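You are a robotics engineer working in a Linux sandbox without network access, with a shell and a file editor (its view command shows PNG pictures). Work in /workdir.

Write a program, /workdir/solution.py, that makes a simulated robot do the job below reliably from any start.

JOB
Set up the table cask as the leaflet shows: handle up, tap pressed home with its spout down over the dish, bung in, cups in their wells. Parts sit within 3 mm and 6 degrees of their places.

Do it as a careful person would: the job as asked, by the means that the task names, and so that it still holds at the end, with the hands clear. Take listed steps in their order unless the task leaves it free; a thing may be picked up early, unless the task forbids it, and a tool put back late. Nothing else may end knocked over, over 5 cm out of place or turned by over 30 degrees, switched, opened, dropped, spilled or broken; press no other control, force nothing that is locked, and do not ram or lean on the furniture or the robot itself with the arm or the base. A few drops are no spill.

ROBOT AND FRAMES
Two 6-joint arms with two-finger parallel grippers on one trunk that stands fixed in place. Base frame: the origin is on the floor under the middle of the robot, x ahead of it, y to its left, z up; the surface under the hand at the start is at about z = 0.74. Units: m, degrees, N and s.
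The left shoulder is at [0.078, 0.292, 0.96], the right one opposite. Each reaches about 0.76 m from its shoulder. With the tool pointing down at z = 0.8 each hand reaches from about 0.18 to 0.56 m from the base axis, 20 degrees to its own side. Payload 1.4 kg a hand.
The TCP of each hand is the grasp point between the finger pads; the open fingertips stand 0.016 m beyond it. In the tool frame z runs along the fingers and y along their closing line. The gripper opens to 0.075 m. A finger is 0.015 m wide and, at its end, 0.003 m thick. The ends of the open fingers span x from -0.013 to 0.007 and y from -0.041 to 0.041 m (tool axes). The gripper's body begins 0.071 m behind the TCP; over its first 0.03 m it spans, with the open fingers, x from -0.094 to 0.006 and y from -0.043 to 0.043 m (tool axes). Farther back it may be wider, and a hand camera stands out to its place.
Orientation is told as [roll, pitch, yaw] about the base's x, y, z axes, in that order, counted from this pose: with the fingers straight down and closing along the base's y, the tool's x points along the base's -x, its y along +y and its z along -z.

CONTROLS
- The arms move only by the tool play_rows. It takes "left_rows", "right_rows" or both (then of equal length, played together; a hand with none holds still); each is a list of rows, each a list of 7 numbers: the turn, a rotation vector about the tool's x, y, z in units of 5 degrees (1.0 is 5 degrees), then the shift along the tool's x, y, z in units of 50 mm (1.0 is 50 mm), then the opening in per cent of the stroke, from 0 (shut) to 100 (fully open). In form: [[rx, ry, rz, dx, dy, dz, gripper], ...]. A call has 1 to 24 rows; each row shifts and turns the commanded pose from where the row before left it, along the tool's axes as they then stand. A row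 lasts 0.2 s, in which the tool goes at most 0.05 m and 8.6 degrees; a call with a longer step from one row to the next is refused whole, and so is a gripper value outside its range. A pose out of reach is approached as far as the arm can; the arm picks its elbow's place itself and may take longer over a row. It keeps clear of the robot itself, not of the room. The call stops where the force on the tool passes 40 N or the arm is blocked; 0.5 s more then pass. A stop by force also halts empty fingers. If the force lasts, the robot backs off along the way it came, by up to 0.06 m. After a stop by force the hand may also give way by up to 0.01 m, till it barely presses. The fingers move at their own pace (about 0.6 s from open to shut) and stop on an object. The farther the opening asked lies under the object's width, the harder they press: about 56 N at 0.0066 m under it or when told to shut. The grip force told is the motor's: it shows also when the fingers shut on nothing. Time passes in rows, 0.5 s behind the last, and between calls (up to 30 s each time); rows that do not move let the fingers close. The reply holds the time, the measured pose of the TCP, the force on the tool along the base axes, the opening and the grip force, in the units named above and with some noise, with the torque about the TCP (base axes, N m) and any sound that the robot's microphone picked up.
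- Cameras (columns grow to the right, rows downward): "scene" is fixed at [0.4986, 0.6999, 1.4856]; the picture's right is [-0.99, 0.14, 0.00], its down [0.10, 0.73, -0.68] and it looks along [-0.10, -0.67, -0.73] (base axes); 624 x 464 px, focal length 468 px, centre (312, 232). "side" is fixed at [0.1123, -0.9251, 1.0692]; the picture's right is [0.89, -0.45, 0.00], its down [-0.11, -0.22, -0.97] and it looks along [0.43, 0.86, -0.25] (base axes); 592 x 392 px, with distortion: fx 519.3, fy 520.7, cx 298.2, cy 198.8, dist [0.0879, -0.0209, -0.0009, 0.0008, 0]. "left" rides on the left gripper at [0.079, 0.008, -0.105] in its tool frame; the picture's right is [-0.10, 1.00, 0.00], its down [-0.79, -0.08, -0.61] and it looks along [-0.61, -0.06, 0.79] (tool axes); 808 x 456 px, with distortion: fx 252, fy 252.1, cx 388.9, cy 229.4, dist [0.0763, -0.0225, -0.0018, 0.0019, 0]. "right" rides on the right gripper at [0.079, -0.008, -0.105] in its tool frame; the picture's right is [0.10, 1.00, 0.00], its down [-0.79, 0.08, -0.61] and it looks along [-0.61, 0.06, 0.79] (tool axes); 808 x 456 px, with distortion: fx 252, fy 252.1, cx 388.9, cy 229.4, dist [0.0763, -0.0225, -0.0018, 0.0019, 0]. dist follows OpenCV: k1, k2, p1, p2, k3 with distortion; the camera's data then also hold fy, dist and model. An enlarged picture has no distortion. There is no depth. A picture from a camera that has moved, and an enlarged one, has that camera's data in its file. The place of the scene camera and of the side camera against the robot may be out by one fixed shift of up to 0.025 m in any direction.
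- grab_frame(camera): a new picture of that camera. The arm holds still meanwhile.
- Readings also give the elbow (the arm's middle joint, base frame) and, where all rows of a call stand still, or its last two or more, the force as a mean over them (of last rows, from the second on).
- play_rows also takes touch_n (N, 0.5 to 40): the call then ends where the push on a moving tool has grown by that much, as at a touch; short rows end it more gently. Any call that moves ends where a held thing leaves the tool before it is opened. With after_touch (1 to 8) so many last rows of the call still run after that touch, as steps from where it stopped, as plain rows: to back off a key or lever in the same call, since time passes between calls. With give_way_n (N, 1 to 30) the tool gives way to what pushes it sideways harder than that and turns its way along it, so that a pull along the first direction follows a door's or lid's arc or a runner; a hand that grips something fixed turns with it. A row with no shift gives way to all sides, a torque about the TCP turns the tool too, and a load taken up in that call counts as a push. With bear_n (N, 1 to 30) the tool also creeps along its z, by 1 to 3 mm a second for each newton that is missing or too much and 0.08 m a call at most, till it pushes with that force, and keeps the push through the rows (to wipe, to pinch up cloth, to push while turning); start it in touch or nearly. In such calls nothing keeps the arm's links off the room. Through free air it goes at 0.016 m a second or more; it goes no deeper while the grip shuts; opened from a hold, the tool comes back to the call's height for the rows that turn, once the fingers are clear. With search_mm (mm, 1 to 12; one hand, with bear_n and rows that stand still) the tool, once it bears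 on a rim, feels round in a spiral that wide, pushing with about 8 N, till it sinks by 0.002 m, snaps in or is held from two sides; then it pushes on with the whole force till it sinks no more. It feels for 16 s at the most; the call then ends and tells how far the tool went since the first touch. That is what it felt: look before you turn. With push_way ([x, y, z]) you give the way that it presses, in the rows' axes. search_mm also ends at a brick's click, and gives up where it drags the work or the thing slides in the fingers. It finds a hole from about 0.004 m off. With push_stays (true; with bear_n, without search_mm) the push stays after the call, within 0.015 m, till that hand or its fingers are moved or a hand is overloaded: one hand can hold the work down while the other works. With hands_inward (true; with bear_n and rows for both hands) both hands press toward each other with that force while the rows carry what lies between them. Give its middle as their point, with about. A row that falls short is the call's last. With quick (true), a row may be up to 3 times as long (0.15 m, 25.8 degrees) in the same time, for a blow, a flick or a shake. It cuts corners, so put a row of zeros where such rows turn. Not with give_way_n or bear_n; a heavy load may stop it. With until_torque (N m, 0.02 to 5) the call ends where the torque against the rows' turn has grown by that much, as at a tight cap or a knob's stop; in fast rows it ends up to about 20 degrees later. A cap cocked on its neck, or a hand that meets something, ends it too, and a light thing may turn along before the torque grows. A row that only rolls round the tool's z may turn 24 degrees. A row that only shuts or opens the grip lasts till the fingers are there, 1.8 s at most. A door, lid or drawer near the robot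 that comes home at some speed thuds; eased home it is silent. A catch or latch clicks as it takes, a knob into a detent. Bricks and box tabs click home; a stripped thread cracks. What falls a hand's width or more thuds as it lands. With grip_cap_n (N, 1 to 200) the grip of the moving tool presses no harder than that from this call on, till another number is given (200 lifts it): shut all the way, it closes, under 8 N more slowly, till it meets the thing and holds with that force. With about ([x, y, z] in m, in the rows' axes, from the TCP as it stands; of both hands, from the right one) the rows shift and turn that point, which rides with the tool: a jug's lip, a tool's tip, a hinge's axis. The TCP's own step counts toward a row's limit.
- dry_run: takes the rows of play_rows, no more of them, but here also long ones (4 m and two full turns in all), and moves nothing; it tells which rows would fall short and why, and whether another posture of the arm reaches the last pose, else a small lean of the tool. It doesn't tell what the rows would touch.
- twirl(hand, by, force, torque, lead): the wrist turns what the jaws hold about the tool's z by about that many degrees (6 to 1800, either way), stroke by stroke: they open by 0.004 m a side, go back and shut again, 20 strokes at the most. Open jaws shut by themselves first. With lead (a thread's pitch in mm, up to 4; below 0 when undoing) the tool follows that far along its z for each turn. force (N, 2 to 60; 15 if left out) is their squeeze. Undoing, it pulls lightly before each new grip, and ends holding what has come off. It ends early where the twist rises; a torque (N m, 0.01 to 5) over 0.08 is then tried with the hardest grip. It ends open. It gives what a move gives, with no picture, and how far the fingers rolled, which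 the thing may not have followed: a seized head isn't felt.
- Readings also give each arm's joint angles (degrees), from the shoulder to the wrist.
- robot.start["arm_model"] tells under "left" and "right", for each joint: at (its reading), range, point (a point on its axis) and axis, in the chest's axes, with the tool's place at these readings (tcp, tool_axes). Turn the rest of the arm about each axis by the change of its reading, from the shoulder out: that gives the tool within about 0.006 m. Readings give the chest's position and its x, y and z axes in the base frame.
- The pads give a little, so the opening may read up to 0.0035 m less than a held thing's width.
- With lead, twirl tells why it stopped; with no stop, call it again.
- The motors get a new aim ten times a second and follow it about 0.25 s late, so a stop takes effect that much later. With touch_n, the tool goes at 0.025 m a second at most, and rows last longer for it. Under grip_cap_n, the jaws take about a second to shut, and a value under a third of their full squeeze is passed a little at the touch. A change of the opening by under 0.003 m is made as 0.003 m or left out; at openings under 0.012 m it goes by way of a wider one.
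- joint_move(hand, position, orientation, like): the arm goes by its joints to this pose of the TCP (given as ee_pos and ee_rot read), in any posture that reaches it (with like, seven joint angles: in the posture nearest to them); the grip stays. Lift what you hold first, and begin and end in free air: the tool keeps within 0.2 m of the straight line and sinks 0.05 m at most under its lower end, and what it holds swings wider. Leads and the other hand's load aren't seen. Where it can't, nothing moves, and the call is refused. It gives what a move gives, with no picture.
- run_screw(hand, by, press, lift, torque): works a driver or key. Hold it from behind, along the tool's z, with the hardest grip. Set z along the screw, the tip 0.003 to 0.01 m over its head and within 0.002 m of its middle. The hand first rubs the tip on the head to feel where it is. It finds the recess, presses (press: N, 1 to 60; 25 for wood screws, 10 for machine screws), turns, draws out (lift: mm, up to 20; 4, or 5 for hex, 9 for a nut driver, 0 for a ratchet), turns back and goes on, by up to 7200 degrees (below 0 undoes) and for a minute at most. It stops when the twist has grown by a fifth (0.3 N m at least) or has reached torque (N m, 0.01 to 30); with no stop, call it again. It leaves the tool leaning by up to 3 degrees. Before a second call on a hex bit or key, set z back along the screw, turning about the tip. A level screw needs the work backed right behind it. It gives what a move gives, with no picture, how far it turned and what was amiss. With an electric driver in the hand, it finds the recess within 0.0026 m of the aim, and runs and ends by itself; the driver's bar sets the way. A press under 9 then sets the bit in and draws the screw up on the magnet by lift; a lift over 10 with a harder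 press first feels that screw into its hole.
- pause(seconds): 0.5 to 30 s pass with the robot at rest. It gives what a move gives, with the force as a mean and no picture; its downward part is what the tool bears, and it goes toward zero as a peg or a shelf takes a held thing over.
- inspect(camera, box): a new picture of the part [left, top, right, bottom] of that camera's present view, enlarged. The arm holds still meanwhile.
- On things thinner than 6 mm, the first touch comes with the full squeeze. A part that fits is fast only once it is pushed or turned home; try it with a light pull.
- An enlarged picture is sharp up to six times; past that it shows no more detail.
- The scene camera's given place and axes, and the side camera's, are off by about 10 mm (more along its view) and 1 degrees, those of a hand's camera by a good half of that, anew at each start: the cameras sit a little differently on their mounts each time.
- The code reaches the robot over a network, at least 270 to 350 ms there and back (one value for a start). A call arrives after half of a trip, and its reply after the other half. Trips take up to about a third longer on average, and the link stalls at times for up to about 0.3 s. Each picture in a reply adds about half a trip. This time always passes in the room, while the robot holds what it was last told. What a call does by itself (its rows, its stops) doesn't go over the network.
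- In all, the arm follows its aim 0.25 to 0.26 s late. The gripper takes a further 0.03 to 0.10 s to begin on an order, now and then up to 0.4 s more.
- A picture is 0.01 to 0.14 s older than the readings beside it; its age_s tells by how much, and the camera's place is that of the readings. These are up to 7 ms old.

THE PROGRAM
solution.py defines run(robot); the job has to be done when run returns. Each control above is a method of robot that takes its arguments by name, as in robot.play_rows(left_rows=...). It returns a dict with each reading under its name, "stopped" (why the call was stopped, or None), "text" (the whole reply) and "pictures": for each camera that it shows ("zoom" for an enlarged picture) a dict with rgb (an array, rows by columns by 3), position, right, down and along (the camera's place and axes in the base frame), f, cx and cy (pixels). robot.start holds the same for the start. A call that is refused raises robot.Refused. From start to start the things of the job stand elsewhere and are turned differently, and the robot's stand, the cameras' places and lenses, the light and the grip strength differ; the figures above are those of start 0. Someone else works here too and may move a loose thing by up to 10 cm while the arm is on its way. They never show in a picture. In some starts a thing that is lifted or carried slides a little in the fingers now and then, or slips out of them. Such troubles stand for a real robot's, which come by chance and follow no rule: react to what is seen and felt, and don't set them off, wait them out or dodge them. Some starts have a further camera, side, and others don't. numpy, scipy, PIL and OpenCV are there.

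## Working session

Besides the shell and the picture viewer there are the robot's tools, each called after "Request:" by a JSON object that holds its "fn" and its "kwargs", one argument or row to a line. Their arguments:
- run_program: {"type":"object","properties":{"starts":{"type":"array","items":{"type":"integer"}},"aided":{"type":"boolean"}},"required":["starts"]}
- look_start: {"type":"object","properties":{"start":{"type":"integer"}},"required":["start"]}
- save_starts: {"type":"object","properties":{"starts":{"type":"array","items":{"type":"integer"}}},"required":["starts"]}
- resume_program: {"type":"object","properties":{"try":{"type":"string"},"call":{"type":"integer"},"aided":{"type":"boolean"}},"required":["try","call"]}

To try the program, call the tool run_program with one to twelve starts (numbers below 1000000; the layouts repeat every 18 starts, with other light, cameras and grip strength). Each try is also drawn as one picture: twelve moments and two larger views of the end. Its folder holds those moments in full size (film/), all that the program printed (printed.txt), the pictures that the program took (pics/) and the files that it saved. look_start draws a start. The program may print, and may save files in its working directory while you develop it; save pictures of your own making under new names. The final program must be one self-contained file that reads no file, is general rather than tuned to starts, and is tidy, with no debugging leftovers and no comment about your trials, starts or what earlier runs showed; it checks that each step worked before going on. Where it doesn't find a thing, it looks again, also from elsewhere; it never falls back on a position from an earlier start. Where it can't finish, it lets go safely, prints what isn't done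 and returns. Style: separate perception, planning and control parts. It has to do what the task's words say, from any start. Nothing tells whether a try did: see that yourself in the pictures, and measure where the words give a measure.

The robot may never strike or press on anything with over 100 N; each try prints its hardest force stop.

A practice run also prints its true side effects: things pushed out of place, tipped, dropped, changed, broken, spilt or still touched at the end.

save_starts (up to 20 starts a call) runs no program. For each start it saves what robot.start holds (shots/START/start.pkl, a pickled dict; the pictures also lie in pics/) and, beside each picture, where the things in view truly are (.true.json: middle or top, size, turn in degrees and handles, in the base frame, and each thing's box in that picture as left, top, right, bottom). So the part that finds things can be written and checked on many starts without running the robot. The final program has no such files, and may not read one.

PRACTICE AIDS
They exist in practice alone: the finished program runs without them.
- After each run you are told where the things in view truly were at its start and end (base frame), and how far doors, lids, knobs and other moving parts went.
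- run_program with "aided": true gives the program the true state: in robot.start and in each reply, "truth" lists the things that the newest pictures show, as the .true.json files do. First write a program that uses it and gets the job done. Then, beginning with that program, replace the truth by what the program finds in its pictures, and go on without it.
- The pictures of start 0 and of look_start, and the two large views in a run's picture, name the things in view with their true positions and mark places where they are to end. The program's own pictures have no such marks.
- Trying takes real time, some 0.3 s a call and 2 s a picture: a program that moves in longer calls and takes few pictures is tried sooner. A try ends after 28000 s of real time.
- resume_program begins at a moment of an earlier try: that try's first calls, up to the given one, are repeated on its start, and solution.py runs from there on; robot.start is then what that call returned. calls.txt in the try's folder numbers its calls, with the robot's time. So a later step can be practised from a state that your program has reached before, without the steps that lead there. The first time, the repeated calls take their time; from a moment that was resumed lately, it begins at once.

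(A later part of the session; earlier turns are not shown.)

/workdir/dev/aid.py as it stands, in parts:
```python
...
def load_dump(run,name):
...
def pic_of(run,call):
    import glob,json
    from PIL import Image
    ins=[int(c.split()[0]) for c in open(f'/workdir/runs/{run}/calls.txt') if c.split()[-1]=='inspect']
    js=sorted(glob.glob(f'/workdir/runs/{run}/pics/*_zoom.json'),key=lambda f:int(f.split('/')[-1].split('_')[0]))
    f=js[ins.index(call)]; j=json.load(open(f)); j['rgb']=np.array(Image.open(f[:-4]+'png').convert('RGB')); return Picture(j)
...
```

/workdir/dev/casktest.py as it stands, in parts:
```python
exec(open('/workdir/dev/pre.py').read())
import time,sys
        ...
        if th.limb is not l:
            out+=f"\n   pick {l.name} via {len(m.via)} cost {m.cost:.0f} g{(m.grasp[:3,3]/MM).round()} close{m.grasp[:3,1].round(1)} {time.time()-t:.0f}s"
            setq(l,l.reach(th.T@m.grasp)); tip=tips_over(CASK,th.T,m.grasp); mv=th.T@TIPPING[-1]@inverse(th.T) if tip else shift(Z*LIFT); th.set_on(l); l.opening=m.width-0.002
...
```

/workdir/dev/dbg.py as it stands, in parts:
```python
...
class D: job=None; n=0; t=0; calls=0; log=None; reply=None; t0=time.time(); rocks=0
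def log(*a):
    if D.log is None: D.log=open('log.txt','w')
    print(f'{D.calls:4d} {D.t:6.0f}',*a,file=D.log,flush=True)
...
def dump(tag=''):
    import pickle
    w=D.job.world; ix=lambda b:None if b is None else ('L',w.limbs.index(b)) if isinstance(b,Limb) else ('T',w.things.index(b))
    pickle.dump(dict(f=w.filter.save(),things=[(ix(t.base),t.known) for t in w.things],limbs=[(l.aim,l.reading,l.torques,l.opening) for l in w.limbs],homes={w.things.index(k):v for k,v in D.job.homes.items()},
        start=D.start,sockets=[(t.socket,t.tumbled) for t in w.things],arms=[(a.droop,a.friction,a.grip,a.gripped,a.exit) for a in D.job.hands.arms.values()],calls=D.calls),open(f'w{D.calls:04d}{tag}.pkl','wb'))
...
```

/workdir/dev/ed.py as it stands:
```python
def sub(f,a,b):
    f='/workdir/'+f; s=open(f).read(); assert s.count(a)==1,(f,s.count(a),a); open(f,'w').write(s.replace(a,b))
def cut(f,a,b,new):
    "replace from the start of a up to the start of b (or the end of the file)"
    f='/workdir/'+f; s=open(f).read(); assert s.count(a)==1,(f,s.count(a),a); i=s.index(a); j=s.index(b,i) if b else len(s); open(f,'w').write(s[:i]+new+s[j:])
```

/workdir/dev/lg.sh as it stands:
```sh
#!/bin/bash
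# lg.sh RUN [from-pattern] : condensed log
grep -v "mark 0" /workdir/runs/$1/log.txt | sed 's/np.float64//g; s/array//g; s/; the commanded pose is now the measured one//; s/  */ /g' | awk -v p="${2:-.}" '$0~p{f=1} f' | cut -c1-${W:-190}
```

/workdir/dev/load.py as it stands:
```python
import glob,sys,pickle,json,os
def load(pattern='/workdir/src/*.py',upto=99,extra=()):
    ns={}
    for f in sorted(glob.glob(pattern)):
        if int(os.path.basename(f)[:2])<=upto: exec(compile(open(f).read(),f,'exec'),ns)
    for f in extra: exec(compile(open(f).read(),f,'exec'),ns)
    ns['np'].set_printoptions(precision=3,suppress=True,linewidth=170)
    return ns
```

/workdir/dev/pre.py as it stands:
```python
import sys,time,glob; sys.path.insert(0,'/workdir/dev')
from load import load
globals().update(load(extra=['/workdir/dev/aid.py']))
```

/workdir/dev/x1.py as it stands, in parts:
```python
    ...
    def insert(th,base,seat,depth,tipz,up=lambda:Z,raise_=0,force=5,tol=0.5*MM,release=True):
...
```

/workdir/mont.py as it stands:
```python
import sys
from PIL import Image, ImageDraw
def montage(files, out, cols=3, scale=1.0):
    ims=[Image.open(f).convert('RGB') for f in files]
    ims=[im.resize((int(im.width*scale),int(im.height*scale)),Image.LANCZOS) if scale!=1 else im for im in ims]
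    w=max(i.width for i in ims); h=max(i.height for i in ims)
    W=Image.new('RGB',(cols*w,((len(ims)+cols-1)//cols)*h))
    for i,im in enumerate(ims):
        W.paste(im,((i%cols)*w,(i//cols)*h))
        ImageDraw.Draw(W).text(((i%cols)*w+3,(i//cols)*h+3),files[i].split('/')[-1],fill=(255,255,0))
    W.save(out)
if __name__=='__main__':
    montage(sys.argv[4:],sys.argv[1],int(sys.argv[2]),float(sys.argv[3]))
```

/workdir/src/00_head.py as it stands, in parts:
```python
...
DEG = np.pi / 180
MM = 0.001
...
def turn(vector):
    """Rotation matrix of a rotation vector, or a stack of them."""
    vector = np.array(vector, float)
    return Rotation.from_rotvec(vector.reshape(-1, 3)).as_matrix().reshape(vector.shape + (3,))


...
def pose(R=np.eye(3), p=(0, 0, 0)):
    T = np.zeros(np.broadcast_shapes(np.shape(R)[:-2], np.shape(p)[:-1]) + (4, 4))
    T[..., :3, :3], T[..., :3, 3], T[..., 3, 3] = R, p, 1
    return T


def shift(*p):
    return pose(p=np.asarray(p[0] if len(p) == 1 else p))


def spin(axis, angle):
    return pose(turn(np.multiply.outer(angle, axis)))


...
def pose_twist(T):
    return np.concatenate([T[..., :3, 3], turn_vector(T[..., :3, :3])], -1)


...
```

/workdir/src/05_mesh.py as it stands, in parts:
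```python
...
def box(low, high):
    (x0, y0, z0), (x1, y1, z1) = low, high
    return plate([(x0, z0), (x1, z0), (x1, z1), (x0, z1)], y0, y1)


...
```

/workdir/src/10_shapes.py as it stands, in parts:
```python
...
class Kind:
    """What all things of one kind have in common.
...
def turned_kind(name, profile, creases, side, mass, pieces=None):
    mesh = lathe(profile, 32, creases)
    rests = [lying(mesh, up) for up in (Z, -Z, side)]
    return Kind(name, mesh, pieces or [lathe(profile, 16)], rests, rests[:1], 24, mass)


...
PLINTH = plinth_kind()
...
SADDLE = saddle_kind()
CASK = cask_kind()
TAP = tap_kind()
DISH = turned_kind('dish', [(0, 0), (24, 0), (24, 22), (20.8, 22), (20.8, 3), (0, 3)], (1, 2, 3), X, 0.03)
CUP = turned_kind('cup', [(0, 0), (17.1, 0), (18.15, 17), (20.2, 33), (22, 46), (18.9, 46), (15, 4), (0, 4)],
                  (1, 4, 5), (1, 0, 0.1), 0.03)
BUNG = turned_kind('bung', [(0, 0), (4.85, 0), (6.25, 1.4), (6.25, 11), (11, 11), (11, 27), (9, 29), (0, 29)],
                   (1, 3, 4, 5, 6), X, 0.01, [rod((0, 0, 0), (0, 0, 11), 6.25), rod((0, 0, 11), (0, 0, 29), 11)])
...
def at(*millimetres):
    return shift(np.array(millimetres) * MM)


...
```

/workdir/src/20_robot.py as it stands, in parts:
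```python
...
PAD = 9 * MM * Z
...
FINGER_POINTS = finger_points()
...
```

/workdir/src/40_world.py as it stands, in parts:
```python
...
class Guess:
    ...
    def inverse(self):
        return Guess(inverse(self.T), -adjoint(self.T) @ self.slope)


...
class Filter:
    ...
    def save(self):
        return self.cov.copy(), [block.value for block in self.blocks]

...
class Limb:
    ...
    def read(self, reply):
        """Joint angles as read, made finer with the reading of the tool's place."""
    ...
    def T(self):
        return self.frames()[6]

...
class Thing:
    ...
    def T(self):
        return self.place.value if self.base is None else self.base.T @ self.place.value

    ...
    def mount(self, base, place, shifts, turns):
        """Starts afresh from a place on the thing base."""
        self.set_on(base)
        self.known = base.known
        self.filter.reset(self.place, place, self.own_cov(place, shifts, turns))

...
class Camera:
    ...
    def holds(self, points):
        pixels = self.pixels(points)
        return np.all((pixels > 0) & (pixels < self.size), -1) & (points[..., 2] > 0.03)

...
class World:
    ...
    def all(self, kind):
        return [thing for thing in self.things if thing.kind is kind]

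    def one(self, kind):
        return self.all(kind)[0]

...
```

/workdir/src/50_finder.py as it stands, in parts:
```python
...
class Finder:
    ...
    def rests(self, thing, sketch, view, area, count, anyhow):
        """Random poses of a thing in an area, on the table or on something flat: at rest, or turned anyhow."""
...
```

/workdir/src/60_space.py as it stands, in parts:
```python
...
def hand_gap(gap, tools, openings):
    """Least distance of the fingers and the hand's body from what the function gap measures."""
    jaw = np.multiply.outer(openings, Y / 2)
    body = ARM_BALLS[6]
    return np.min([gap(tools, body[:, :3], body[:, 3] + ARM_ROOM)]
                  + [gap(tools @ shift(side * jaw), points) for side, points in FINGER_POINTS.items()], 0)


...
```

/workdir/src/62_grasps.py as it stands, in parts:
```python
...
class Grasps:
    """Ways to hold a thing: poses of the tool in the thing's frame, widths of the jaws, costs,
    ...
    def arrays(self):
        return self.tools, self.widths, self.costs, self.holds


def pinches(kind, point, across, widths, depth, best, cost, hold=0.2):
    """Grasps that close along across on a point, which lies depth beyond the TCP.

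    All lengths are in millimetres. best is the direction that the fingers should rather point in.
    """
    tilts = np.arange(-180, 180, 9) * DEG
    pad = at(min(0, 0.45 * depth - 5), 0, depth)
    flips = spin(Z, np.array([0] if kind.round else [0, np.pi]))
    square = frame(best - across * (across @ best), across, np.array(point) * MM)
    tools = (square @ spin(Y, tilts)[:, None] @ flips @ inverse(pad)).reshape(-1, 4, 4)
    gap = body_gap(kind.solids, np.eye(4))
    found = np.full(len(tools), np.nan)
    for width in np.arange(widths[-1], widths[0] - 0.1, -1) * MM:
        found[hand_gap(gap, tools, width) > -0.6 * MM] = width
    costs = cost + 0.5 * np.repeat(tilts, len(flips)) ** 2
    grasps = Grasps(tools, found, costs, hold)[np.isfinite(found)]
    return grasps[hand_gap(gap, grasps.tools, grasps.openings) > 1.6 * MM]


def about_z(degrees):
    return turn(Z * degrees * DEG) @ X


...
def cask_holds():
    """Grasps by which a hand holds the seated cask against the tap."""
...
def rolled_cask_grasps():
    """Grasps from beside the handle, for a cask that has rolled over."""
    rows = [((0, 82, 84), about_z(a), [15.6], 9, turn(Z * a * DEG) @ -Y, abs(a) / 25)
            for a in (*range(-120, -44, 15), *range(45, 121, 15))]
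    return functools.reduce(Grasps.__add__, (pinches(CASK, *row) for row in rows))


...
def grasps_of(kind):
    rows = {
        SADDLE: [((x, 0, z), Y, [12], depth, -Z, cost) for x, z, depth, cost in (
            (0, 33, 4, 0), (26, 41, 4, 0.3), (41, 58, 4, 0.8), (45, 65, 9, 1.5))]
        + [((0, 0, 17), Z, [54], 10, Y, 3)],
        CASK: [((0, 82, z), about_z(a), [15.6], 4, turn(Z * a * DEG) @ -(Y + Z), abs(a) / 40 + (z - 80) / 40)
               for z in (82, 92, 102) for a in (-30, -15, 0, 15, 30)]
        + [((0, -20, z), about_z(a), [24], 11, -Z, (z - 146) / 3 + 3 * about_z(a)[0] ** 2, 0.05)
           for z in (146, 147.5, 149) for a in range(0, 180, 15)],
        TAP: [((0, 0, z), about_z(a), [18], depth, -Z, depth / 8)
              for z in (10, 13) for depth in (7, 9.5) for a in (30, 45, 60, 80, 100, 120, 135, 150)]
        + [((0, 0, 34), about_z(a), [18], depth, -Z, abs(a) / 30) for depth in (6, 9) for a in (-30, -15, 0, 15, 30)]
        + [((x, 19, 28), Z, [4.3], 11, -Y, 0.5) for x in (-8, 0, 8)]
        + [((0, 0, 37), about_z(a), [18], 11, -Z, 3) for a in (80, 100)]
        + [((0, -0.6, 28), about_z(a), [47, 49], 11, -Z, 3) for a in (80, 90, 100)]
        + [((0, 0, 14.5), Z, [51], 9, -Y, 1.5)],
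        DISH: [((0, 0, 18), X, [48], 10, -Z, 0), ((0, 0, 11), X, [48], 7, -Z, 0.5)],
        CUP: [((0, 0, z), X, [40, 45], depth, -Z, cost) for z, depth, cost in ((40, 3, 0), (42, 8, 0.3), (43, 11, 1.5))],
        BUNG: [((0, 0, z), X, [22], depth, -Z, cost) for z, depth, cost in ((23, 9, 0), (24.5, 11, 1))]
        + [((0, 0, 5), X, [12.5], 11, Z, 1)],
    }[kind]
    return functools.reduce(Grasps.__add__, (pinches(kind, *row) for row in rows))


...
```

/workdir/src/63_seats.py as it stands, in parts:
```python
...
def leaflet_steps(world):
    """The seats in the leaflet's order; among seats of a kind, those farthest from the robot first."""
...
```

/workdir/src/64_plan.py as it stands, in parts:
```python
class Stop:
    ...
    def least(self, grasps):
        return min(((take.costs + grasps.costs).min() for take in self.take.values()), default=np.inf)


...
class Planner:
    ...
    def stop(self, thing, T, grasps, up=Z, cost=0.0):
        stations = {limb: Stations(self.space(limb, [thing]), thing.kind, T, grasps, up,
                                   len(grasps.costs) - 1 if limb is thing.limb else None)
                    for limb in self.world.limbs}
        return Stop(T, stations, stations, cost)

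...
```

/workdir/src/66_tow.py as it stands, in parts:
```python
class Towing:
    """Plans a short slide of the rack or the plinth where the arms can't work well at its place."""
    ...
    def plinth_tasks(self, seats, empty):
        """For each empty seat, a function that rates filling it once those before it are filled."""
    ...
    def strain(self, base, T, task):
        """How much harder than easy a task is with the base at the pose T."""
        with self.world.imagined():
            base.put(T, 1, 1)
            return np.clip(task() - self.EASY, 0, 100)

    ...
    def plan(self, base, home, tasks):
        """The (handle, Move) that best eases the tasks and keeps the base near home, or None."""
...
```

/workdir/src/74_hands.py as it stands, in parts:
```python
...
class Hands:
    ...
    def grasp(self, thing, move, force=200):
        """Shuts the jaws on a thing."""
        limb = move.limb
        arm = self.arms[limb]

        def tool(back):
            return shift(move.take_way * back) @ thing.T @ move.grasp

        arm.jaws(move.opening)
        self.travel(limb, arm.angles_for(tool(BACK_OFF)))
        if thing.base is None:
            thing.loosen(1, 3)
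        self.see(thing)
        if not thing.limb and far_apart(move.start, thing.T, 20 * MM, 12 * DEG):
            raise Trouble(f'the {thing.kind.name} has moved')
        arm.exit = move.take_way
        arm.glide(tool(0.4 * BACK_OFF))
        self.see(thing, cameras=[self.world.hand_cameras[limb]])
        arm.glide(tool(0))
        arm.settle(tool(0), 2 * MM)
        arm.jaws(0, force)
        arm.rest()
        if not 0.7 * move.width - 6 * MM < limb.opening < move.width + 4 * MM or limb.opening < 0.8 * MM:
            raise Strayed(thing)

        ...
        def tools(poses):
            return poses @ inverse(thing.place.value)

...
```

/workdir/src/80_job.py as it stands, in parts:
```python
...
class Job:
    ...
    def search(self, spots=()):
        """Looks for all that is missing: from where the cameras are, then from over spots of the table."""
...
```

```bash
cd /workdir; cat > /tmp/t.py <<'E'
exec(open('/workdir/dev/pre.py').read())
for run,name in (('027_start28','w0061s'),('027_start28','w0246'),('027_start28','w0683'),('027_start29',None),('027_start25',None),('027_start33',None),('027_start32','w0233'),('027_start35',None)):
    if name is None:
        name='w%04d'%int([l for l in open(f'runs/{run}/log.txt') if 'FILL cask' in l][0].split()[0])
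    w,d=load_dump(run,name); P=Planner(w); tw_=Towing(w,P); seats=leaflet_steps(w); pl=w.one(PLINTH)
    empty=[s for s in seats if not any(s.holds(t,1.5) for t in w.things)]
    tasks=tw_.plinth_tasks(seats,empty); t=time.time()
    print(run,name,[((l.base.value-l.root)[:2,3]/MM).round() for l in w.limbs],[(s.kind.name,round(float(tw_.strain(pl,pl.T,k)),1)) for s,k in zip(empty,tasks)],f'{time.time()-t:.0f}s',flush=True)
    if name!='w0061s' and name!='w0683':
        t=time.time(); home=d['homes'][0]; r=tw_.plan(pl,home,tasks)
        if r:
            g=r[1].goal@inverse(r[0].T)@pl.T; print('   tow',(pose_twist(inverse(pl.T)@g)/np.repeat([MM,DEG],3)).round(),[round(float(tw_.strain(pl,g,k)),1) for k in tasks])
        print(f'   {time.time()-t:.0f}s')
E
OMP_NUM_THREADS=1 python /tmp/t.py
```

```text
027_start28 w0061s [array([ 30., -10.]), array([-1., -0.])] [('saddle', 0.0), ('saddle', 0.0), ('dish', 0.0), ('cask', 0.0), ('tap', 0.0), ('bung', 0.0), ('cup', 100.0), ('cup', 1.5), ('cup', 0.0), ('cup', 0.0)] 10s
027_start28 w0246 [array([32., -9.]), array([-0.,  0.])] [('cask', 0.0), ('tap', 0.0), ('bung', 0.0), ('cup', 100.0), ('cup', 1.4), ('cup', 0.0), ('cup', 0.0)] 6s
   tow [ 3. -1.  0.  0. -0.  2.] [0.0, 0.0, 0.0, 4.5, 2.1, 0.0, 0.0]
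   92s
027_start28 w0683 [array([ 32., -10.]), array([-1.,  1.])] [('cup', 100.0), ('cup', 0.0), ('cup', 0.0)] 3s
027_start29 w0243 [array([-13.,  10.]), array([14.,  2.])] [('cask', 0.0), ('tap', 0.0), ('bung', 0.0), ('cup', 0.2), ('cup', 1.4), ('cup', 0.0), ('cup', 0.0)] 6s
   6s
027_start25 w0279 [array([ 8., -3.]), array([10.,  1.])] [('cask', 0.0), ('tap', 0.0), ('bung', 0.0), ('cup', 0.0), ('cup', 1.0), ('cup', 0.0), ('cup', 0.0)] 6s
   6s
027_start33 w0207 [array([-24.,  -1.]), array([ 4., -2.])] [('cask', 0.0), ('tap', 0.0), ('bung', 0.0), ('cup', 0.1), ('cup', 1.5), ('cup', 0.0), ('cup', 0.0)] 6s
   6s
027_start32 w0233 [array([-1., -2.]), array([-12.,   7.])] [('cask', 0.0), ('tap', 0.0), ('bung', 0.0), ('cup', 6.5), ('cup', 1.3), ('cup', 0.0), ('cup', 0.0)] 5s
   73s
027_start35 w0220 [array([ 4., -6.]), array([-12.,  -2.])] [('cask', 0.0), ('tap', 0.0), ('bung', 0.0), ('cup', 0.0), ('cup', 0.3), ('cup', 0.0), ('cup', 0.0)] 6s
   6s
```

```bash
cd /workdir; cat > /tmp/t.py <<'E'
exec(open('/workdir/dev/pre.py').read())
for run,name in (('027_start28','w0683'),('027_start32','w0233')):
    w,d=load_dump(run,name); P=Planner(w); seats=leaflet_steps(w)
    if name=='w0233':
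        for k,s in zip((CASK,TAP,BUNG),seats[3:6]): w.one(k).mount(s.base,s.place,1,1)
    seat=[s for s in seats[6:] if not any(s.holds(t,1.5) for t in w.things)][0]
    cup=[c for c in w.all(CUP) if c.base is None][0]; g=grasps_of(CUP); rng=np.random.default_rng(0)
    print(run,seat.T[:3,3],len(g.costs))
    for lean in (0,3,6):
        cs=[]
        for i in range(16):
            a=rng.uniform(0,2*np.pi); T=shift(Z*seat.loose)@seat.T@pose(turn(about_z(a/DEG)*lean*DEG))@spin(Z,rng.uniform(0,0.3))
            cs.append(P.stop(cup,T,g).least(g))
        print(' lean',lean,np.sort(cs).round(1)[:8])
    fine=Grasps(np.concatenate([g.tools@shift(PAD)@spin(Y,a*DEG)@shift(-PAD) for a in (-3,0,3)]),np.tile(g.widths,3),np.tile(g.costs,3),0.2)
    print(' fine',[round(P.stop(cup,shift(Z*seat.loose)@seat.T@spin(Z,a*DEG),fine).least(fine),1) for a in (0,5,10)])
    wall=functools.reduce(Grasps.__add__,[pinches(Kind('x',CUP.mesh,[box((19,-6,20),(22,6,46))],copies=2),(20,0,z),X,[3],dp,-Z,1) for z,dp in ((40,9),)])
    print(' wall',len(wall.costs),P.stop(cup,shift(Z*seat.loose)@seat.T,wall[wall.tools[:,2,2]<-0.6]).least(wall[wall.tools[:,2,2]<-0.6]))
E
OMP_NUM_THREADS=1 python /tmp/t.py
```

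```text
027_start28 [0.598 0.122 0.753] 120
 lean 0 [5.2 5.2 5.2 5.6 6.  7.  8.3 8.8]
 lean 3 [5.4 5.5 5.5 5.6 5.7 5.8 6.6 7.2]
 lean 6 [5.4 5.5 5.8 5.9 5.9 6.1 6.3 6.4]
 fine [np.float64(inf), np.float64(5.4), np.float64(6.1)]
 wall 80 inf
027_start32 [0.615 0.068 0.753] 120
 lean 0 [7.8 7.9 8.4 8.8 8.8 9.  9.4 9.8]
 lean 3 [ 6.7  7.7  7.7  8.7 10.2  inf  inf  inf]
 lean 6 [ 6.3  7.5  8.2  8.7  8.9 10.5  inf  inf]
 fine [np.float64(8.4), np.float64(16.4), np.float64(inf)]
 wall 80 inf
```

```bash
cd /workdir; python - <<'E'
import sys; sys.path.insert(0,'/workdir/dev')
from ed import *
sub('src/10_shapes.py','rests, rests[:1], 24, mass)','rests, rests[:1], 60, mass)')
E
W=140 dev/lg.sh 027_start30 | grep -v "line_up\|identify.*None\|pushed" | awk '$1<=900' | cut -c1-140 | sed -n '14,190p'
```

```text
 68 100 survey missing [] off: 
 72 100 FILL saddle [0.595 0.081 0.764]
 72 100 plan ('left', 'T', (14.4), 12, ([ 5., 0., 35.]), ([-0.5, -0. , -0.9])) 21s
 92 177 picked 11.2 [ 0.2 -0.3 1.8 0.3 0.3 -0.3]
 92 177 plan ('left', 'T', (11.8), 13, ([ 4., 0., 33.]), ([-0.4, 0. , -0.9])) 3s
 105 201 put down saddle table [ 0.2 -1.8 0.5 -0.2 0.1 0.3]
 105 201 plan ('right', '', (6.0), 12, ([-31., 0., 40.]), ([ 0.9, -0. , -0.5])) 4s
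 123 246 picked 11.5 [-0.2 -0.1 0.5 0.2 0.3 -0.1]
 123 246 plan ('right', '', (3.4), 14, ([-30., -0., 40.]), ([ 0.9, -0. , -0.5])) 1s
 156 323 => 0.3 mm 0.1 deg [ 0.4 0. 0.3 0. 0.1 179.9]
 156 323 FILL saddle [0.511 0.091 0.764]
 156 323 plan ('left', '', (6.6), 12, ([26., -0., 46.]), ([-0.6, -0. , -0.8])) 3s
 176 375 picked 11.5 [-0.1 -0.1 3. 0.2 -0.1 -0.1]
 176 375 plan ('left', '', (2.8), 14, ([24., -0., 44.]), ([-0.6, -0. , -0.8])) 2s
 196 418 => 0.2 mm 0.1 deg [ -0.3 -0.1 0.2 0.1 -0.1 -180. ]
 196 418 FILL dish [0.445 0.099 0.753]
 196 418 plan ('left', '', (7.1), 48, ([-3., -5., 26.]), ([ 0.3, 0.5, -0.8])) 2s
 201 427 track dish main 0 ['scene', 'side', 'left'] [ 0. -0. 0. 0. 0. 0.]
 204 427 track dish main 0 ['scene', 'side', 'left'] [ 0. -0. 0. 0. 0. 0.]
 204 427 missed? opening 64.4 [ 0.8 -0.3 -52.1 -0.1 0.3 0. ]
 204 427 TROUBLE the dish is not where it was @ ['pick', 'grasp', 'see']
 211 427 identify scene dish [0.675 0.523] -> ('dish', ([0.675, 0.524, 0.751]), -125, ([0., 0., 1.]))
 211 427 FILL dish [0.445 0.099 0.753]
 211 427 plan ('left', '', (8.9), 48, ([ 6., -4., 25.]), ([-0.6, 0.4, -0.7])) 1s
 218 452 track dish main 0.77 ['left'] [-0. 0. -0. -0. 0. -0.]
 225 462 track dish main 0.67 ['scene', 'side', 'left'] [-0.8 -1.4 1.4 3.1 -2.3 0.1]
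 225 462 picked 46.9 [-0.9 -2.3 0.7 -2.8 -0.7 2.7]
 225 462 plan ('left', 'T', (10.5), 49, ([ 7., -1., 25.]), ([-0.6, 0.3, -0.7])) 14s
 230 478 track dish main 0.88 ['scene', 'side', 'left'] [-1.3 0.5 -0.8 -1.4 5.9 0. ]
 238 494 put down dish table [0.5 1.4 0.3 0.5 0.1 0. ]
 238 494 plan ('left', '', (4.2), 48, ([ 0., 0., 28.]), ([ 0., -0., -1.])) 5s
 253 523 picked 46.9 [-0.9 0.2 -1.9 -0. 0.8 -0.2]
 253 523 plan ('left', '', (2.4), 49, ([-0., -0., 30.]), ([ 0., 0., -1.])) 1s
 274 562 => 0.6 mm 0.2 deg [ -0.9 -0.4 0.4 -0.3 0.1 120. ]
 274 562 FILL cask [0.621 0.077 0.864]
 274 562 plan ('right', '', (5.6), 16, ([ 0., 79., 86.]), ([ 0. , -0.2, -1. ])) 1s
 292 607 track cask main 0.98 ['scene', 'side', 'right'] [ -2.5 16.6 -14.4 11.4 0.5 -1.6]
 292 607 picked 15.7 [-2.4 0.2 1.3 0.4 11.7 -1.8]
 292 607 plan ('right', '', (2.8), 18, ([-0., 82., 85.]), ([ 0. , -0.4, -0.9])) 1s
 323 688 => 0.7 mm 0.6 deg [-0.3 0. 0.7 -0.3 -0.1 -0.5]
 323 688 FILL tap [0.47 0.097 0.845]
 323 688 plan ('left', 'A', (30.3), 18, ([ 9., 2., 11.]), ([-1. , -0.2, -0. ])) 15s
 343 749 picked 16.8 [ 0.2 -0. 1.4 -0.9 0.3 0.2]
 343 749 plan ('left', 'A', (25.2), 19, ([ 8., 1., 11.]), ([-1. , -0.2, 0. ])) 2s
 347 759 put down tap air [ 1. 0.4 -2.2 -0.1 -0.2 -0.1]
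 347 759 plan ('right', '', (17.1), 18, ([ 1., 3., 42.]), ([-0.1, -0.4, -0.9])) 3s
 362 806 missed? opening 23.4 [ 0.4 3.2 5.4 0.8 -0.4 -0.5]
 362 806 TROUBLE the tap is not where it was @ ['fill', 'pick', 'grasp']
 368 813 find_in_hand True [-0.4 -0.2 0.2 -0.6 0.3 -4.8]
 368 813 FILL tap [0.47 0.097 0.844]
 368 813 plan ('right', '', (16.9), 18, ([ 1., 3., 42.]), ([-0.1, -0.4, -0.9])) 3s
 386 851 track tap main 0.83 ['scene', 'side', 'right'] [-0.5 -0.8 -0.4 0.1 -0.4 -7.1]
 386 851 picked 22.0 [ 0.2 2.4 1.3 2.5 0.1 -6.7]
 386 851 plan ('right', '', (14.4), 24, ([-2., 3., 41.]), ([-0.1, -0.4, -0.9])) 3s
 421 943 helper left most 15 [ 0.5 -0.2 -0.8] pusher 46
 438 977 STOPPED play_rows row 10 (left hand): the arm was blocked
 456 1009 STOPPED play_rows row 10 (left hand): the arm was blocked
 465 1020 TROUBLE out of reach @ ['run', 'push_home', 'angles_for']
 474 1034 FILL saddle [0.51 0.091 0.764]
 489 1095 track tap main 0 ['scene', 'side', 'right'] [0. 0. 0. 0. 0. 0.]
 492 1095 track tap main 0 ['scene', 'side', 'right'] [0. 0. 0. 0. 0. 0.]
 492 1095 TROUBLE the tap is not where it was @ ['empty_hands', 'put_down', 'see']
 499 1095 identify scene tap [0.298 0.019] -> ('tap', ([0.299, 0.019, 0.749]), -174, ([-1. , 0.2, 0. ]))
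 499 1095 FILL saddle [0.51 0.091 0.764]
 499 1095 plan ('left', '', (3.3), 16, ([-0., 81., 87.]), ([ 0. , -0.5, -0.9])) 1s
 507 1132 track cask main 0.96 ['scene', 'side', 'left'] [ 3.9 -2.6 18.1 0.1 -6.3 1.4]
 509 1132 track saddle main 0.94 ['scene', 'side'] [ -0. 1.1 -0.1 -12.9 0.6 0.5]
 518 1149 picked 15.7 [ 0.8 0.3 -1.5 -0.6 0.2 0.6]
 525 1149 => 0.2 mm 0.2 deg [ 0.3 0.1 -0. -0.2 -0.1 -179.9]
 525 1149 FILL cask [0.621 0.077 0.864]
 525 1149 plan ('left', '', (1.5), 18, ([-0., 80., 89.]), ([-0. , -0.5, -0.9])) 1s
 537 1184 track cask main 0.93 ['scene', 'side', 'left'] [ 5.4 -2.4 1.3 -1.4 0.1 3.9]
 537 1184 TROUBLE the cask has slid in the fingers @ ['run', 'enter', 'check_grip']
 543 1192 FILL cask [0.621 0.077 0.864]
 543 1192 plan ('left', '', (1.5), 17, ([-0., 81., 89.]), ([-0. , -0.4, -0.9])) 0s
 564 1229 => 0.3 mm 0.4 deg [ 0. -0.2 0.2 -0.1 0.2 0.3]
 564 1229 FILL tap [0.47 0.096 0.844]
 564 1229 plan ('left', '', (27.3), 48, ([-11., 1., 30.]), ([ 1. , -0.2, -0.2])) 5s
 582 1272 picked 46.9 [-2.2 -0.4 -0.5 -0.7 -1.1 -2.7]
 582 1272 plan ('left', '', (20.4), 49, ([-11., 2., 28.]), ([ 1. , -0.2, -0.2])) 1s
 608 1346 TROUBLE the tap has slid in the fingers @ ['run', 'enter', 'check_grip']
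 616 1361 FILL tap [0.471 0.096 0.844]
 616 1361 plan ('right', '', (17.8), 18, ([-0., 2., 43.]), ([ 0. , -0.3, -1. ])) 2s
 635 1404 picked 16.8 [-0.3 -0.2 -0.6 0. -0.3 -0.8]
 635 1404 plan ('right', '', (14.6), 19, ([ 0., 2., 43.]), ([ 0. , -0.3, -1. ])) 1s
 654 1454 STOPPED play_rows row 16 (right hand): the held thing left the tool
 654 1454 SOUND heard: thud
 655 1455 TROUBLE stopped in row 16 (right hand): the held thing left the tool @ ['travel', 'follow', 'play']
 667 1462 identify scene tap [ 0.763 -0.124] -> ('tap', ([ 0.762, -0.124, 0.749]), -13, ([1. , 0.2, 0. ]))
 667 1462 FILL tap [0.472 0.095 0.844]
 667 1462 plan ('right', 'TA', (49.1), 6, ([13., 29., 29.]), ([-0.4, -0.9, -0.1])) 12s
 669 1491 lag left [ 1.2 2.4 -3.2 0.6 0.6 1.2] path [[-22, 41, 55, 47, 1, 1], [49, 0, 81, 74, 0, 1], [75, -15, 100, 80, 0, 0]] t: 1491.3
 686 1519 track tap main 0.88 ['scene', 'side', 'right'] [ 0.2 4.7 -2.5 8.5 -1.7 -0.1]
 686 1519 picked 3.8 [0.7 1.2 0.8 8.2 0.2 1.5]
 686 1519 plan ('right', 'TA', (37.1), 6, ([12., 28., 28.]), ([-0.4, -0.9, -0. ])) 1s
 699 1545 put down tap table [ 0.1 -1.2 -0.1 0.2 0.7 0.6]
 699 1545 plan ('right', 'A', (30.9), 18, ([8., 1., 5.]), ([-0.9, -0.2, 0.5])) 1s
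 717 1586 picked 16.4 [ 1.3 -0.3 -2. -1. -0.3 0.1]
 717 1586 plan ('right', 'A', (23.2), 18, ([9., 2., 3.]), ([-0.9, -0.2, 0.5])) 2s
 722 1596 put down tap air [ 2.6 -0.2 -0.7 -0.2 -0. 0.2]
 722 1596 plan ('left', '', (15.1), 18, ([-0., 2., 43.]), ([ 0. , -0.3, -1. ])) 2s
 736 1637 missed? opening 22.4 [-4.9 0.6 -0.4 -0.1 -0.3 0.5]
 736 1637 TROUBLE the tap is not where it was @ ['fill', 'pick', 'grasp']
 742 1642 find_in_hand True [-0.1 -0. 0.2 0.2 0. -0.3]
 742 1642 FILL tap [0.472 0.095 0.844]
 742 1642 plan ('left', '', (15.1), 18, ([-0., 2., 43.]), ([ 0. , -0.3, -1. ])) 1s
 759 1678 picked 16.8 [ 1.2 -0.1 0.2 -0. -0.3 -0.8]
 759 1678 plan ('left', '', (12.7), 19, ([ 0., 1., 43.]), ([-0. , -0.3, -1. ])) 2s
 833 1933 helper right most 17 [0.1 1. 0.2] pusher 47
 874 2014 SOUND heard: snap
 877 2014 tap True at 37 N drift 7
 894 2029 => 0.2 mm 0.5 deg [-0. 0. 0.2 0.1 -0.1 0.5]
 894 2029 FILL saddle [0.594 0.082 0.764]
 894 2029 plan ('left', '', (3.2), 16, ([ 0., 81., 87.]), ([-0. , -0.5, -0.9])) 1s
```

```bash
cd /workdir; cat > /tmp/e3.py <<'E'
import sys; sys.path.insert(0,'/workdir/dev')
from ed import *
sub('src/62_grasps.py','''    grasps = Grasps(tools, found, costs, hold)[np.isfinite(found)]
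    return grasps[hand_gap(gap, grasps.tools, grasps.openings) > 1.6 * MM]
''','''    grasps = Grasps(tools, found, costs, hold)[np.isfinite(found)]
    snags = -np.min([hand_gap(gap, grasps.tools @ at(*miss), grasps.widths)
                     for miss in ((2.5, 0, 0), (-2.5, 0, 0), (0, 0, 2))], 0)
    grasps.costs = grasps.costs + np.maximum(snags / MM - 0.9, 0)
    return grasps[hand_gap(gap, grasps.tools, grasps.openings) > 1.6 * MM]
''')
sub('src/62_grasps.py','''    All lengths are in millimetres. best is the direction that the fingers should rather point in.
''','''    All lengths are in millimetres. best is the direction that the fingers should rather point in.
    A grasp costs more if a small miss would bring the fingers onto another part of the thing.
''')
sub('src/62_grasps.py','''        + [((0, 0, 34), about_z(a), [18], depth, -Z, abs(a) / 30) for depth in (6, 9) for a in (-30, -15, 0, 15, 30)]
''','''        + [((0, y, 34), about_z(a), [18], depth, -Z, abs(a) / 30 - y / 8)
           for y, depth in ((0, 6), (0, 9), (-3, 8)) for a in (-30, -15, 0, 15, 30)]
''')
sub('src/74_hands.py','< move.width + 4 * MM','< move.width + 2 * MM')
E
cat > /tmp/t.py <<'E'
exec(open('/workdir/dev/pre.py').read())
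import pickle
out={k.name:grasps_of(k).arrays() for k in (SADDLE,CASK,TAP,DISH,CUP,BUNG)}; out['holds']=cask_holds().arrays(); out['rolled']=rolled_cask_grasps().arrays()
pickle.dump(out,open(sys.argv[1],'wb'))
E
export OMP_NUM_THREADS=1; python /tmp/t.py /tmp/g0.pkl; python /tmp/e3.py;  python /tmp/t.py /tmp/g1.pkl; python - <<'E'
import pickle,numpy as np
np.set_printoptions(precision=2,suppress=True,linewidth=170)
a,b=(pickle.load(open(f'/tmp/g{i}.pkl','rb')) for i in (0,1))
for k in a:
    if k!='tap': d=b[k][2]-a[k][2]; print(k,len(d),(d>0.2).sum(),d.max().round(1))
T,w,c,h=b['tap']
m=(abs(w-0.018)<1e-4)&(T[:,2,2]<-0.6)&(abs(T[:,1,1])<0.1)
for i in np.flatnonzero(m): print((T[i,:3,3]*1e3).round(),T[i,:3,2],'x',T[i,:3,0],round(c[i],2))
E
grep -h "picked\|plan" runs/027*/log.txt | sed 's/np.float64//g; s/array//g' | python -c "
import sys,re,collections
w=None;D=collections.defaultdict(list)
for l in sys.stdin:
    m=re.search(r\"plan \('\w+', '\w*', \(?[\d.]+\)?, (\d+)\",l)
    if m: w=int(m.group(1))
    m=re.search(r'picked ([\d.]+)',l)
    if m: D[w].append(float(m.group(1)))
for k in sorted(D): print(k,len(D[k]),min(D[k]),max(D[k]),sorted(D[k])[-2:])
"
```

```text
saddle 228 8 0.9
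cask 1087 6 1.0
dish 80 0 0.0
cup 120 0 0.2
bung 91 7 2.0
holds 1079 26 1.6
rolled 354 12 1.0
[ 0.  6. 37.] [ 0.   -0.71 -0.71] x [ 0.    0.71 -0.71] 0.31
[ 0.  3. 40.] [ 0.   -0.71 -0.71] x [ 0.   -0.71  0.71] 0.6
[ 0.  5. 38.] [ 0.   -0.59 -0.81] x [ 0.    0.81 -0.59] 0.2
[ 0.  5. 38.] [ 0.   -0.45 -0.89] x [ 0.    0.89 -0.45] 0.11
[ 0.  1. 40.] [ 0.   -0.45 -0.89] x [ 0.   -0.89  0.45] 0.11
[ 0.  4. 39.] [ 0.   -0.31 -0.95] x [ 0.    0.95 -0.31] 0.05
[ 0. -0. 40.] [ 0.   -0.31 -0.95] x [ 0.   -0.95  0.31] 0.05
[ 0.  3. 40.] [ 0.   -0.16 -0.99] x [ 0.    0.99 -0.16] 0.01
[ 0. -1. 40.] [ 0.   -0.16 -0.99] x [ 0.   -0.99  0.16] 0.01
[ 0.  2. 40.] [ 0.  0. -1.] x [0. 1. 0.] 0.0
[ 0. -2. 40.] [ 0.  0. -1.] x [ 0. -1.  0.] 0.0
[ 0.  1. 40.] [ 0.    0.16 -0.99] x [0.   0.99 0.16] 0.01
[ 0. -3. 40.] [ 0.    0.16 -0.99] x [ 0.   -0.99 -0.16] 0.01
[ 0.  0. 40.] [ 0.    0.31 -0.95] x [0.   0.95 0.31] 0.05
[ 0. -4. 39.] [ 0.    0.31 -0.95] x [ 0.   -0.95 -0.31] 0.05
[ 0. -1. 40.] [ 0.    0.45 -0.89] x [0.   0.89 0.45] 0.11
[ 0. -5. 38.] [ 0.    0.45 -0.89] x [ 0.   -0.89 -0.45] 0.11
[ 0. -2. 40.] [ 0.    0.59 -0.81] x [0.   0.81 0.59] 0.2
[ 0. -5. 38.] [ 0.    0.59 -0.81] x [ 0.   -0.81 -0.59] 0.2
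[ 0. -3. 40.] [ 0.    0.71 -0.71] x [0.   0.71 0.71] 0.31
[ 0. -6. 37.] [ 0.    0.71 -0.71] x [ 0.   -0.71 -0.71] 0.31
[ 0.  7. 40.] [ 0.   -0.71 -0.71] x [ 0.    0.71 -0.71] 0.31
[ 0.  6. 41.] [ 0.   -0.59 -0.81] x [ 0.    0.81 -0.59] 0.2
[ 0.  5. 42.] [ 0.   -0.59 -0.81] x [ 0.   -0.81  0.59] 0.33
[ 0.  5. 42.] [ 0.   -0.45 -0.89] x [ 0.    0.89 -0.45] 0.11
[ 0.  3. 42.] [ 0.   -0.45 -0.89] x [ 0.   -0.89  0.45] 0.11
[ 0.  4. 42.] [ 0.   -0.31 -0.95] x [ 0.    0.95 -0.31] 0.05
[ 0.  2. 43.] [ 0.   -0.31 -0.95] x [ 0.   -0.95  0.31] 0.05
[ 0.  2. 43.] [ 0.   -0.16 -0.99] x [ 0.    0.99 -0.16] 0.01
[ 0.  0. 43.] [ 0.   -0.16 -0.99] x [ 0.   -0.99  0.16] 0.01
[ 0.  1. 43.] [ 0.  0. -1.] x [0. 1. 0.] 0.0
[ 0. -1. 43.] [ 0.  0. -1.] x [ 0. -1.  0.] 0.0
[ 0. -0. 43.] [ 0.    0.16 -0.99] x [0.   0.99 0.16] 0.01
[ 0. -2. 43.] [ 0.    0.16 -0.99] x [ 0.   -0.99 -0.16] 0.01
[ 0. -2. 43.] [ 0.    0.31 -0.95] x [0.   0.95 0.31] 0.05
[ 0. -4. 42.] [ 0.    0.31 -0.95] x [ 0.   -0.95 -0.31] 0.05
[ 0. -3. 42.] [ 0.    0.45 -0.89] x [0.   0.89 0.45] 0.11
[ 0. -5. 42.] [ 0.    0.45 -0.89] x [ 0.   -0.89 -0.45] 0.11
[ 0. -5. 42.] [ 0.    0.59 -0.81] x [0.   0.81 0.59] 0.2
[ 0. -6. 41.] [ 0.    0.59 -0.81] x [ 0.   -0.81 -0.59] 0.2
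[ 0. -6. 41.] [ 0.    0.71 -0.71] x [0.   0.71 0.71] 0.31
[ 0. -7. 40.] [ 0.    0.71 -0.71] x [ 0.   -0.71 -0.71] 0.31
[ 0.  4. 39.] [ 0.   -0.71 -0.71] x [ 0.    0.71 -0.71] 0.68
[ 0.  3. 40.] [ 0.   -0.59 -0.81] x [ 0.    0.81 -0.59] 0.57
[ 0.  1. 41.] [ 0.   -0.59 -0.81] x [ 0.   -0.81  0.59] 1.1
[ 0.  2. 40.] [ 0.   -0.45 -0.89] x [ 0.    0.89 -0.45] 0.49
[ 0. -1. 42.] [ 0.   -0.45 -0.89] x [ 0.   -0.89  0.45] 0.49
[ 0.  1. 41.] [ 0.   -0.31 -0.95] x [ 0.    0.95 -0.31] 0.42
[ 0. -2. 42.] [ 0.   -0.31 -0.95] x [ 0.   -0.95  0.31] 0.42
[ 0. -0. 42.] [ 0.   -0.16 -0.99] x [ 0.    0.99 -0.16] 0.39
[ 0. -3. 42.] [ 0.   -0.16 -0.99] x [ 0.   -0.99  0.16] 0.39
[ 0. -2. 42.] [ 0.  0. -1.] x [0. 1. 0.] 0.38
[ 0. -4. 42.] [ 0.  0. -1.] x [ 0. -1.  0.] 0.38
[ 0. -3. 42.] [ 0.    0.16 -0.99] x [0.   0.99 0.16] 0.39
[ 0. -6. 42.] [ 0.    0.16 -0.99] x [ 0.   -0.99 -0.16] 0.39
[ 0. -4. 42.] [ 0.    0.31 -0.95] x [0.   0.95 0.31] 0.42
[ 0. -7. 41.] [ 0.    0.31 -0.95] x [ 0.   -0.95 -0.31] 0.42
[ 0. -5. 42.] [ 0.    0.45 -0.89] x [0.   0.89 0.45] 0.49
[ 0. -8. 40.] [ 0.    0.45 -0.89] x [ 0.   -0.89 -0.45] 0.49
[ 0. -7. 41.] [ 0.    0.59 -0.81] x [0.   0.81 0.59] 0.57
[ 0. -9. 40.] [ 0.    0.59 -0.81] x [ 0.   -0.81 -0.59] 0.57
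[ 0. -8. 41.] [ 0.    0.71 -0.71] x [0.   0.71 0.71] 0.68
[  0. -10.  39.] [ 0.    0.71 -0.71] x [ 0.   -0.71 -0.71] 0.68Traceback (most recent call last):
  File "<string>", line 9, in <module>
    for k in sorted(D): print(k,len(D[k]),min(D[k]),max(D[k]),sorted(D[k])[-2:])
             ~~~~~~^^^
TypeError: '<' not supported between instances of 'int' and 'NoneType'
```

```bash
cd /workdir; cat > /tmp/t.py <<'E'
exec(open('/workdir/dev/pre.py').read())
run='027_start30'
ins=[int(c.split()[0]) for c in open(f'/workdir/runs/{run}/calls.txt') if c.split()[-1]=='inspect']
from PIL import Image
fs=[]
for lo,hi in ((728,742),(383,386)):
  for c in [c for c in ins if lo<=c<=hi]:
    p=pic_of(run,c); Image.fromarray(p.rgb).save(f'/tmp/o{c}.jpg'); fs.append(f'/tmp/o{c}.jpg')
print(fs)
import subprocess; subprocess.run(['python','mont.py','/tmp/m.jpg','3','0.6']+fs[-9:])
print([len(v) for v in FINGER_POINTS.values()], (FINGER_POINTS[1][FINGER_POINTS[1][:,2]>0]/MM).round(1))
E
OMP_NUM_THREADS=1 python /tmp/t.py;grep -h "picked\|plan" runs/027*/log.txt | sed 's/np.float64//g; s/array//g' | python -c "
import sys,re,collections
w=0;D=collections.defaultdict(list)
for l in sys.stdin:
    m=re.search(r\"plan \('\w+', '\w*', \(?[\d.]+\)?, (\d+)\",l)
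    if m: w=int(m.group(1))
    m=re.search(r'picked ([\d.]+)',l)
    if m: D[w].append(float(m.group(1)))
for k in sorted(D): print(k,len(D[k]),min(D[k]),sorted(D[k])[-3:])
"
```

```text
['/tmp/o728.jpg', '/tmp/o730.jpg', '/tmp/o740.jpg', '/tmp/o741.jpg', '/tmp/o742.jpg', '/tmp/o384.jpg', '/tmp/o385.jpg', '/tmp/o386.jpg']
[178, 178] [[ -4.2   0.   15. ]
 [ -4.2   2.7  15. ]
 [  1.1   0.   15. ]
 [  1.1   2.7  15. ]
 [  6.4   0.   15. ]
 [  6.4   2.7  15. ]
 [ -8.1   0.   11. ]
 [ -8.1   3.4  11. ]
 [ -3.3   0.   11. ]
 [ -3.3   3.4  11. ]
 [  1.6   0.   11. ]
 [  1.6   3.4  11. ]
 [  6.4   0.   11. ]
 [  6.4   3.4  11. ]
 [-13.    0.    6. ]
 [-13.    4.3   6. ]
 [ -6.6   0.    6. ]
 [ -6.6   4.3   6. ]
 [ -0.1   0.    6. ]
 [ -0.1   4.3   6. ]
 [  6.3   0.    6. ]
 [  6.3   4.3   6. ]
 [-17.6   0.2   1. ]
 [-17.6   5.2   1. ]
 [-11.6   0.2   1. ]
 [-11.6   5.2   1. ]
 [ -5.6   0.2   1. ]
 [ -5.6   5.2   1. ]
 [  0.4   0.2   1. ]
 [  0.4   5.2   1. ]
 [  6.3   0.2   1. ]
 [  6.3   5.2   1. ]]
0 1 20.7 [20.7]
4 6 3.7 [4.2, 4.2, 4.2]
6 1 3.8 [3.8]
12 27 10.9 [11.4, 11.5, 11.5]
16 31 15.3 [15.7, 15.7, 15.7]
18 9 16.4 [16.8, 16.8, 22.0]
22 10 20.4 [20.7, 20.7, 23.6]
24 9 21.7 [21.9, 23.4, 23.5]
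42 6 41.4 [42.6, 42.6, 42.9]
43 43 40.7 [42.7, 42.8, 42.9]
47 3 46.4 [46.4, 46.5, 47.1]
48 14 46.2 [46.9, 47.0, 47.1]
49 7 45.9 [46.6, 47.1, 47.7]
```

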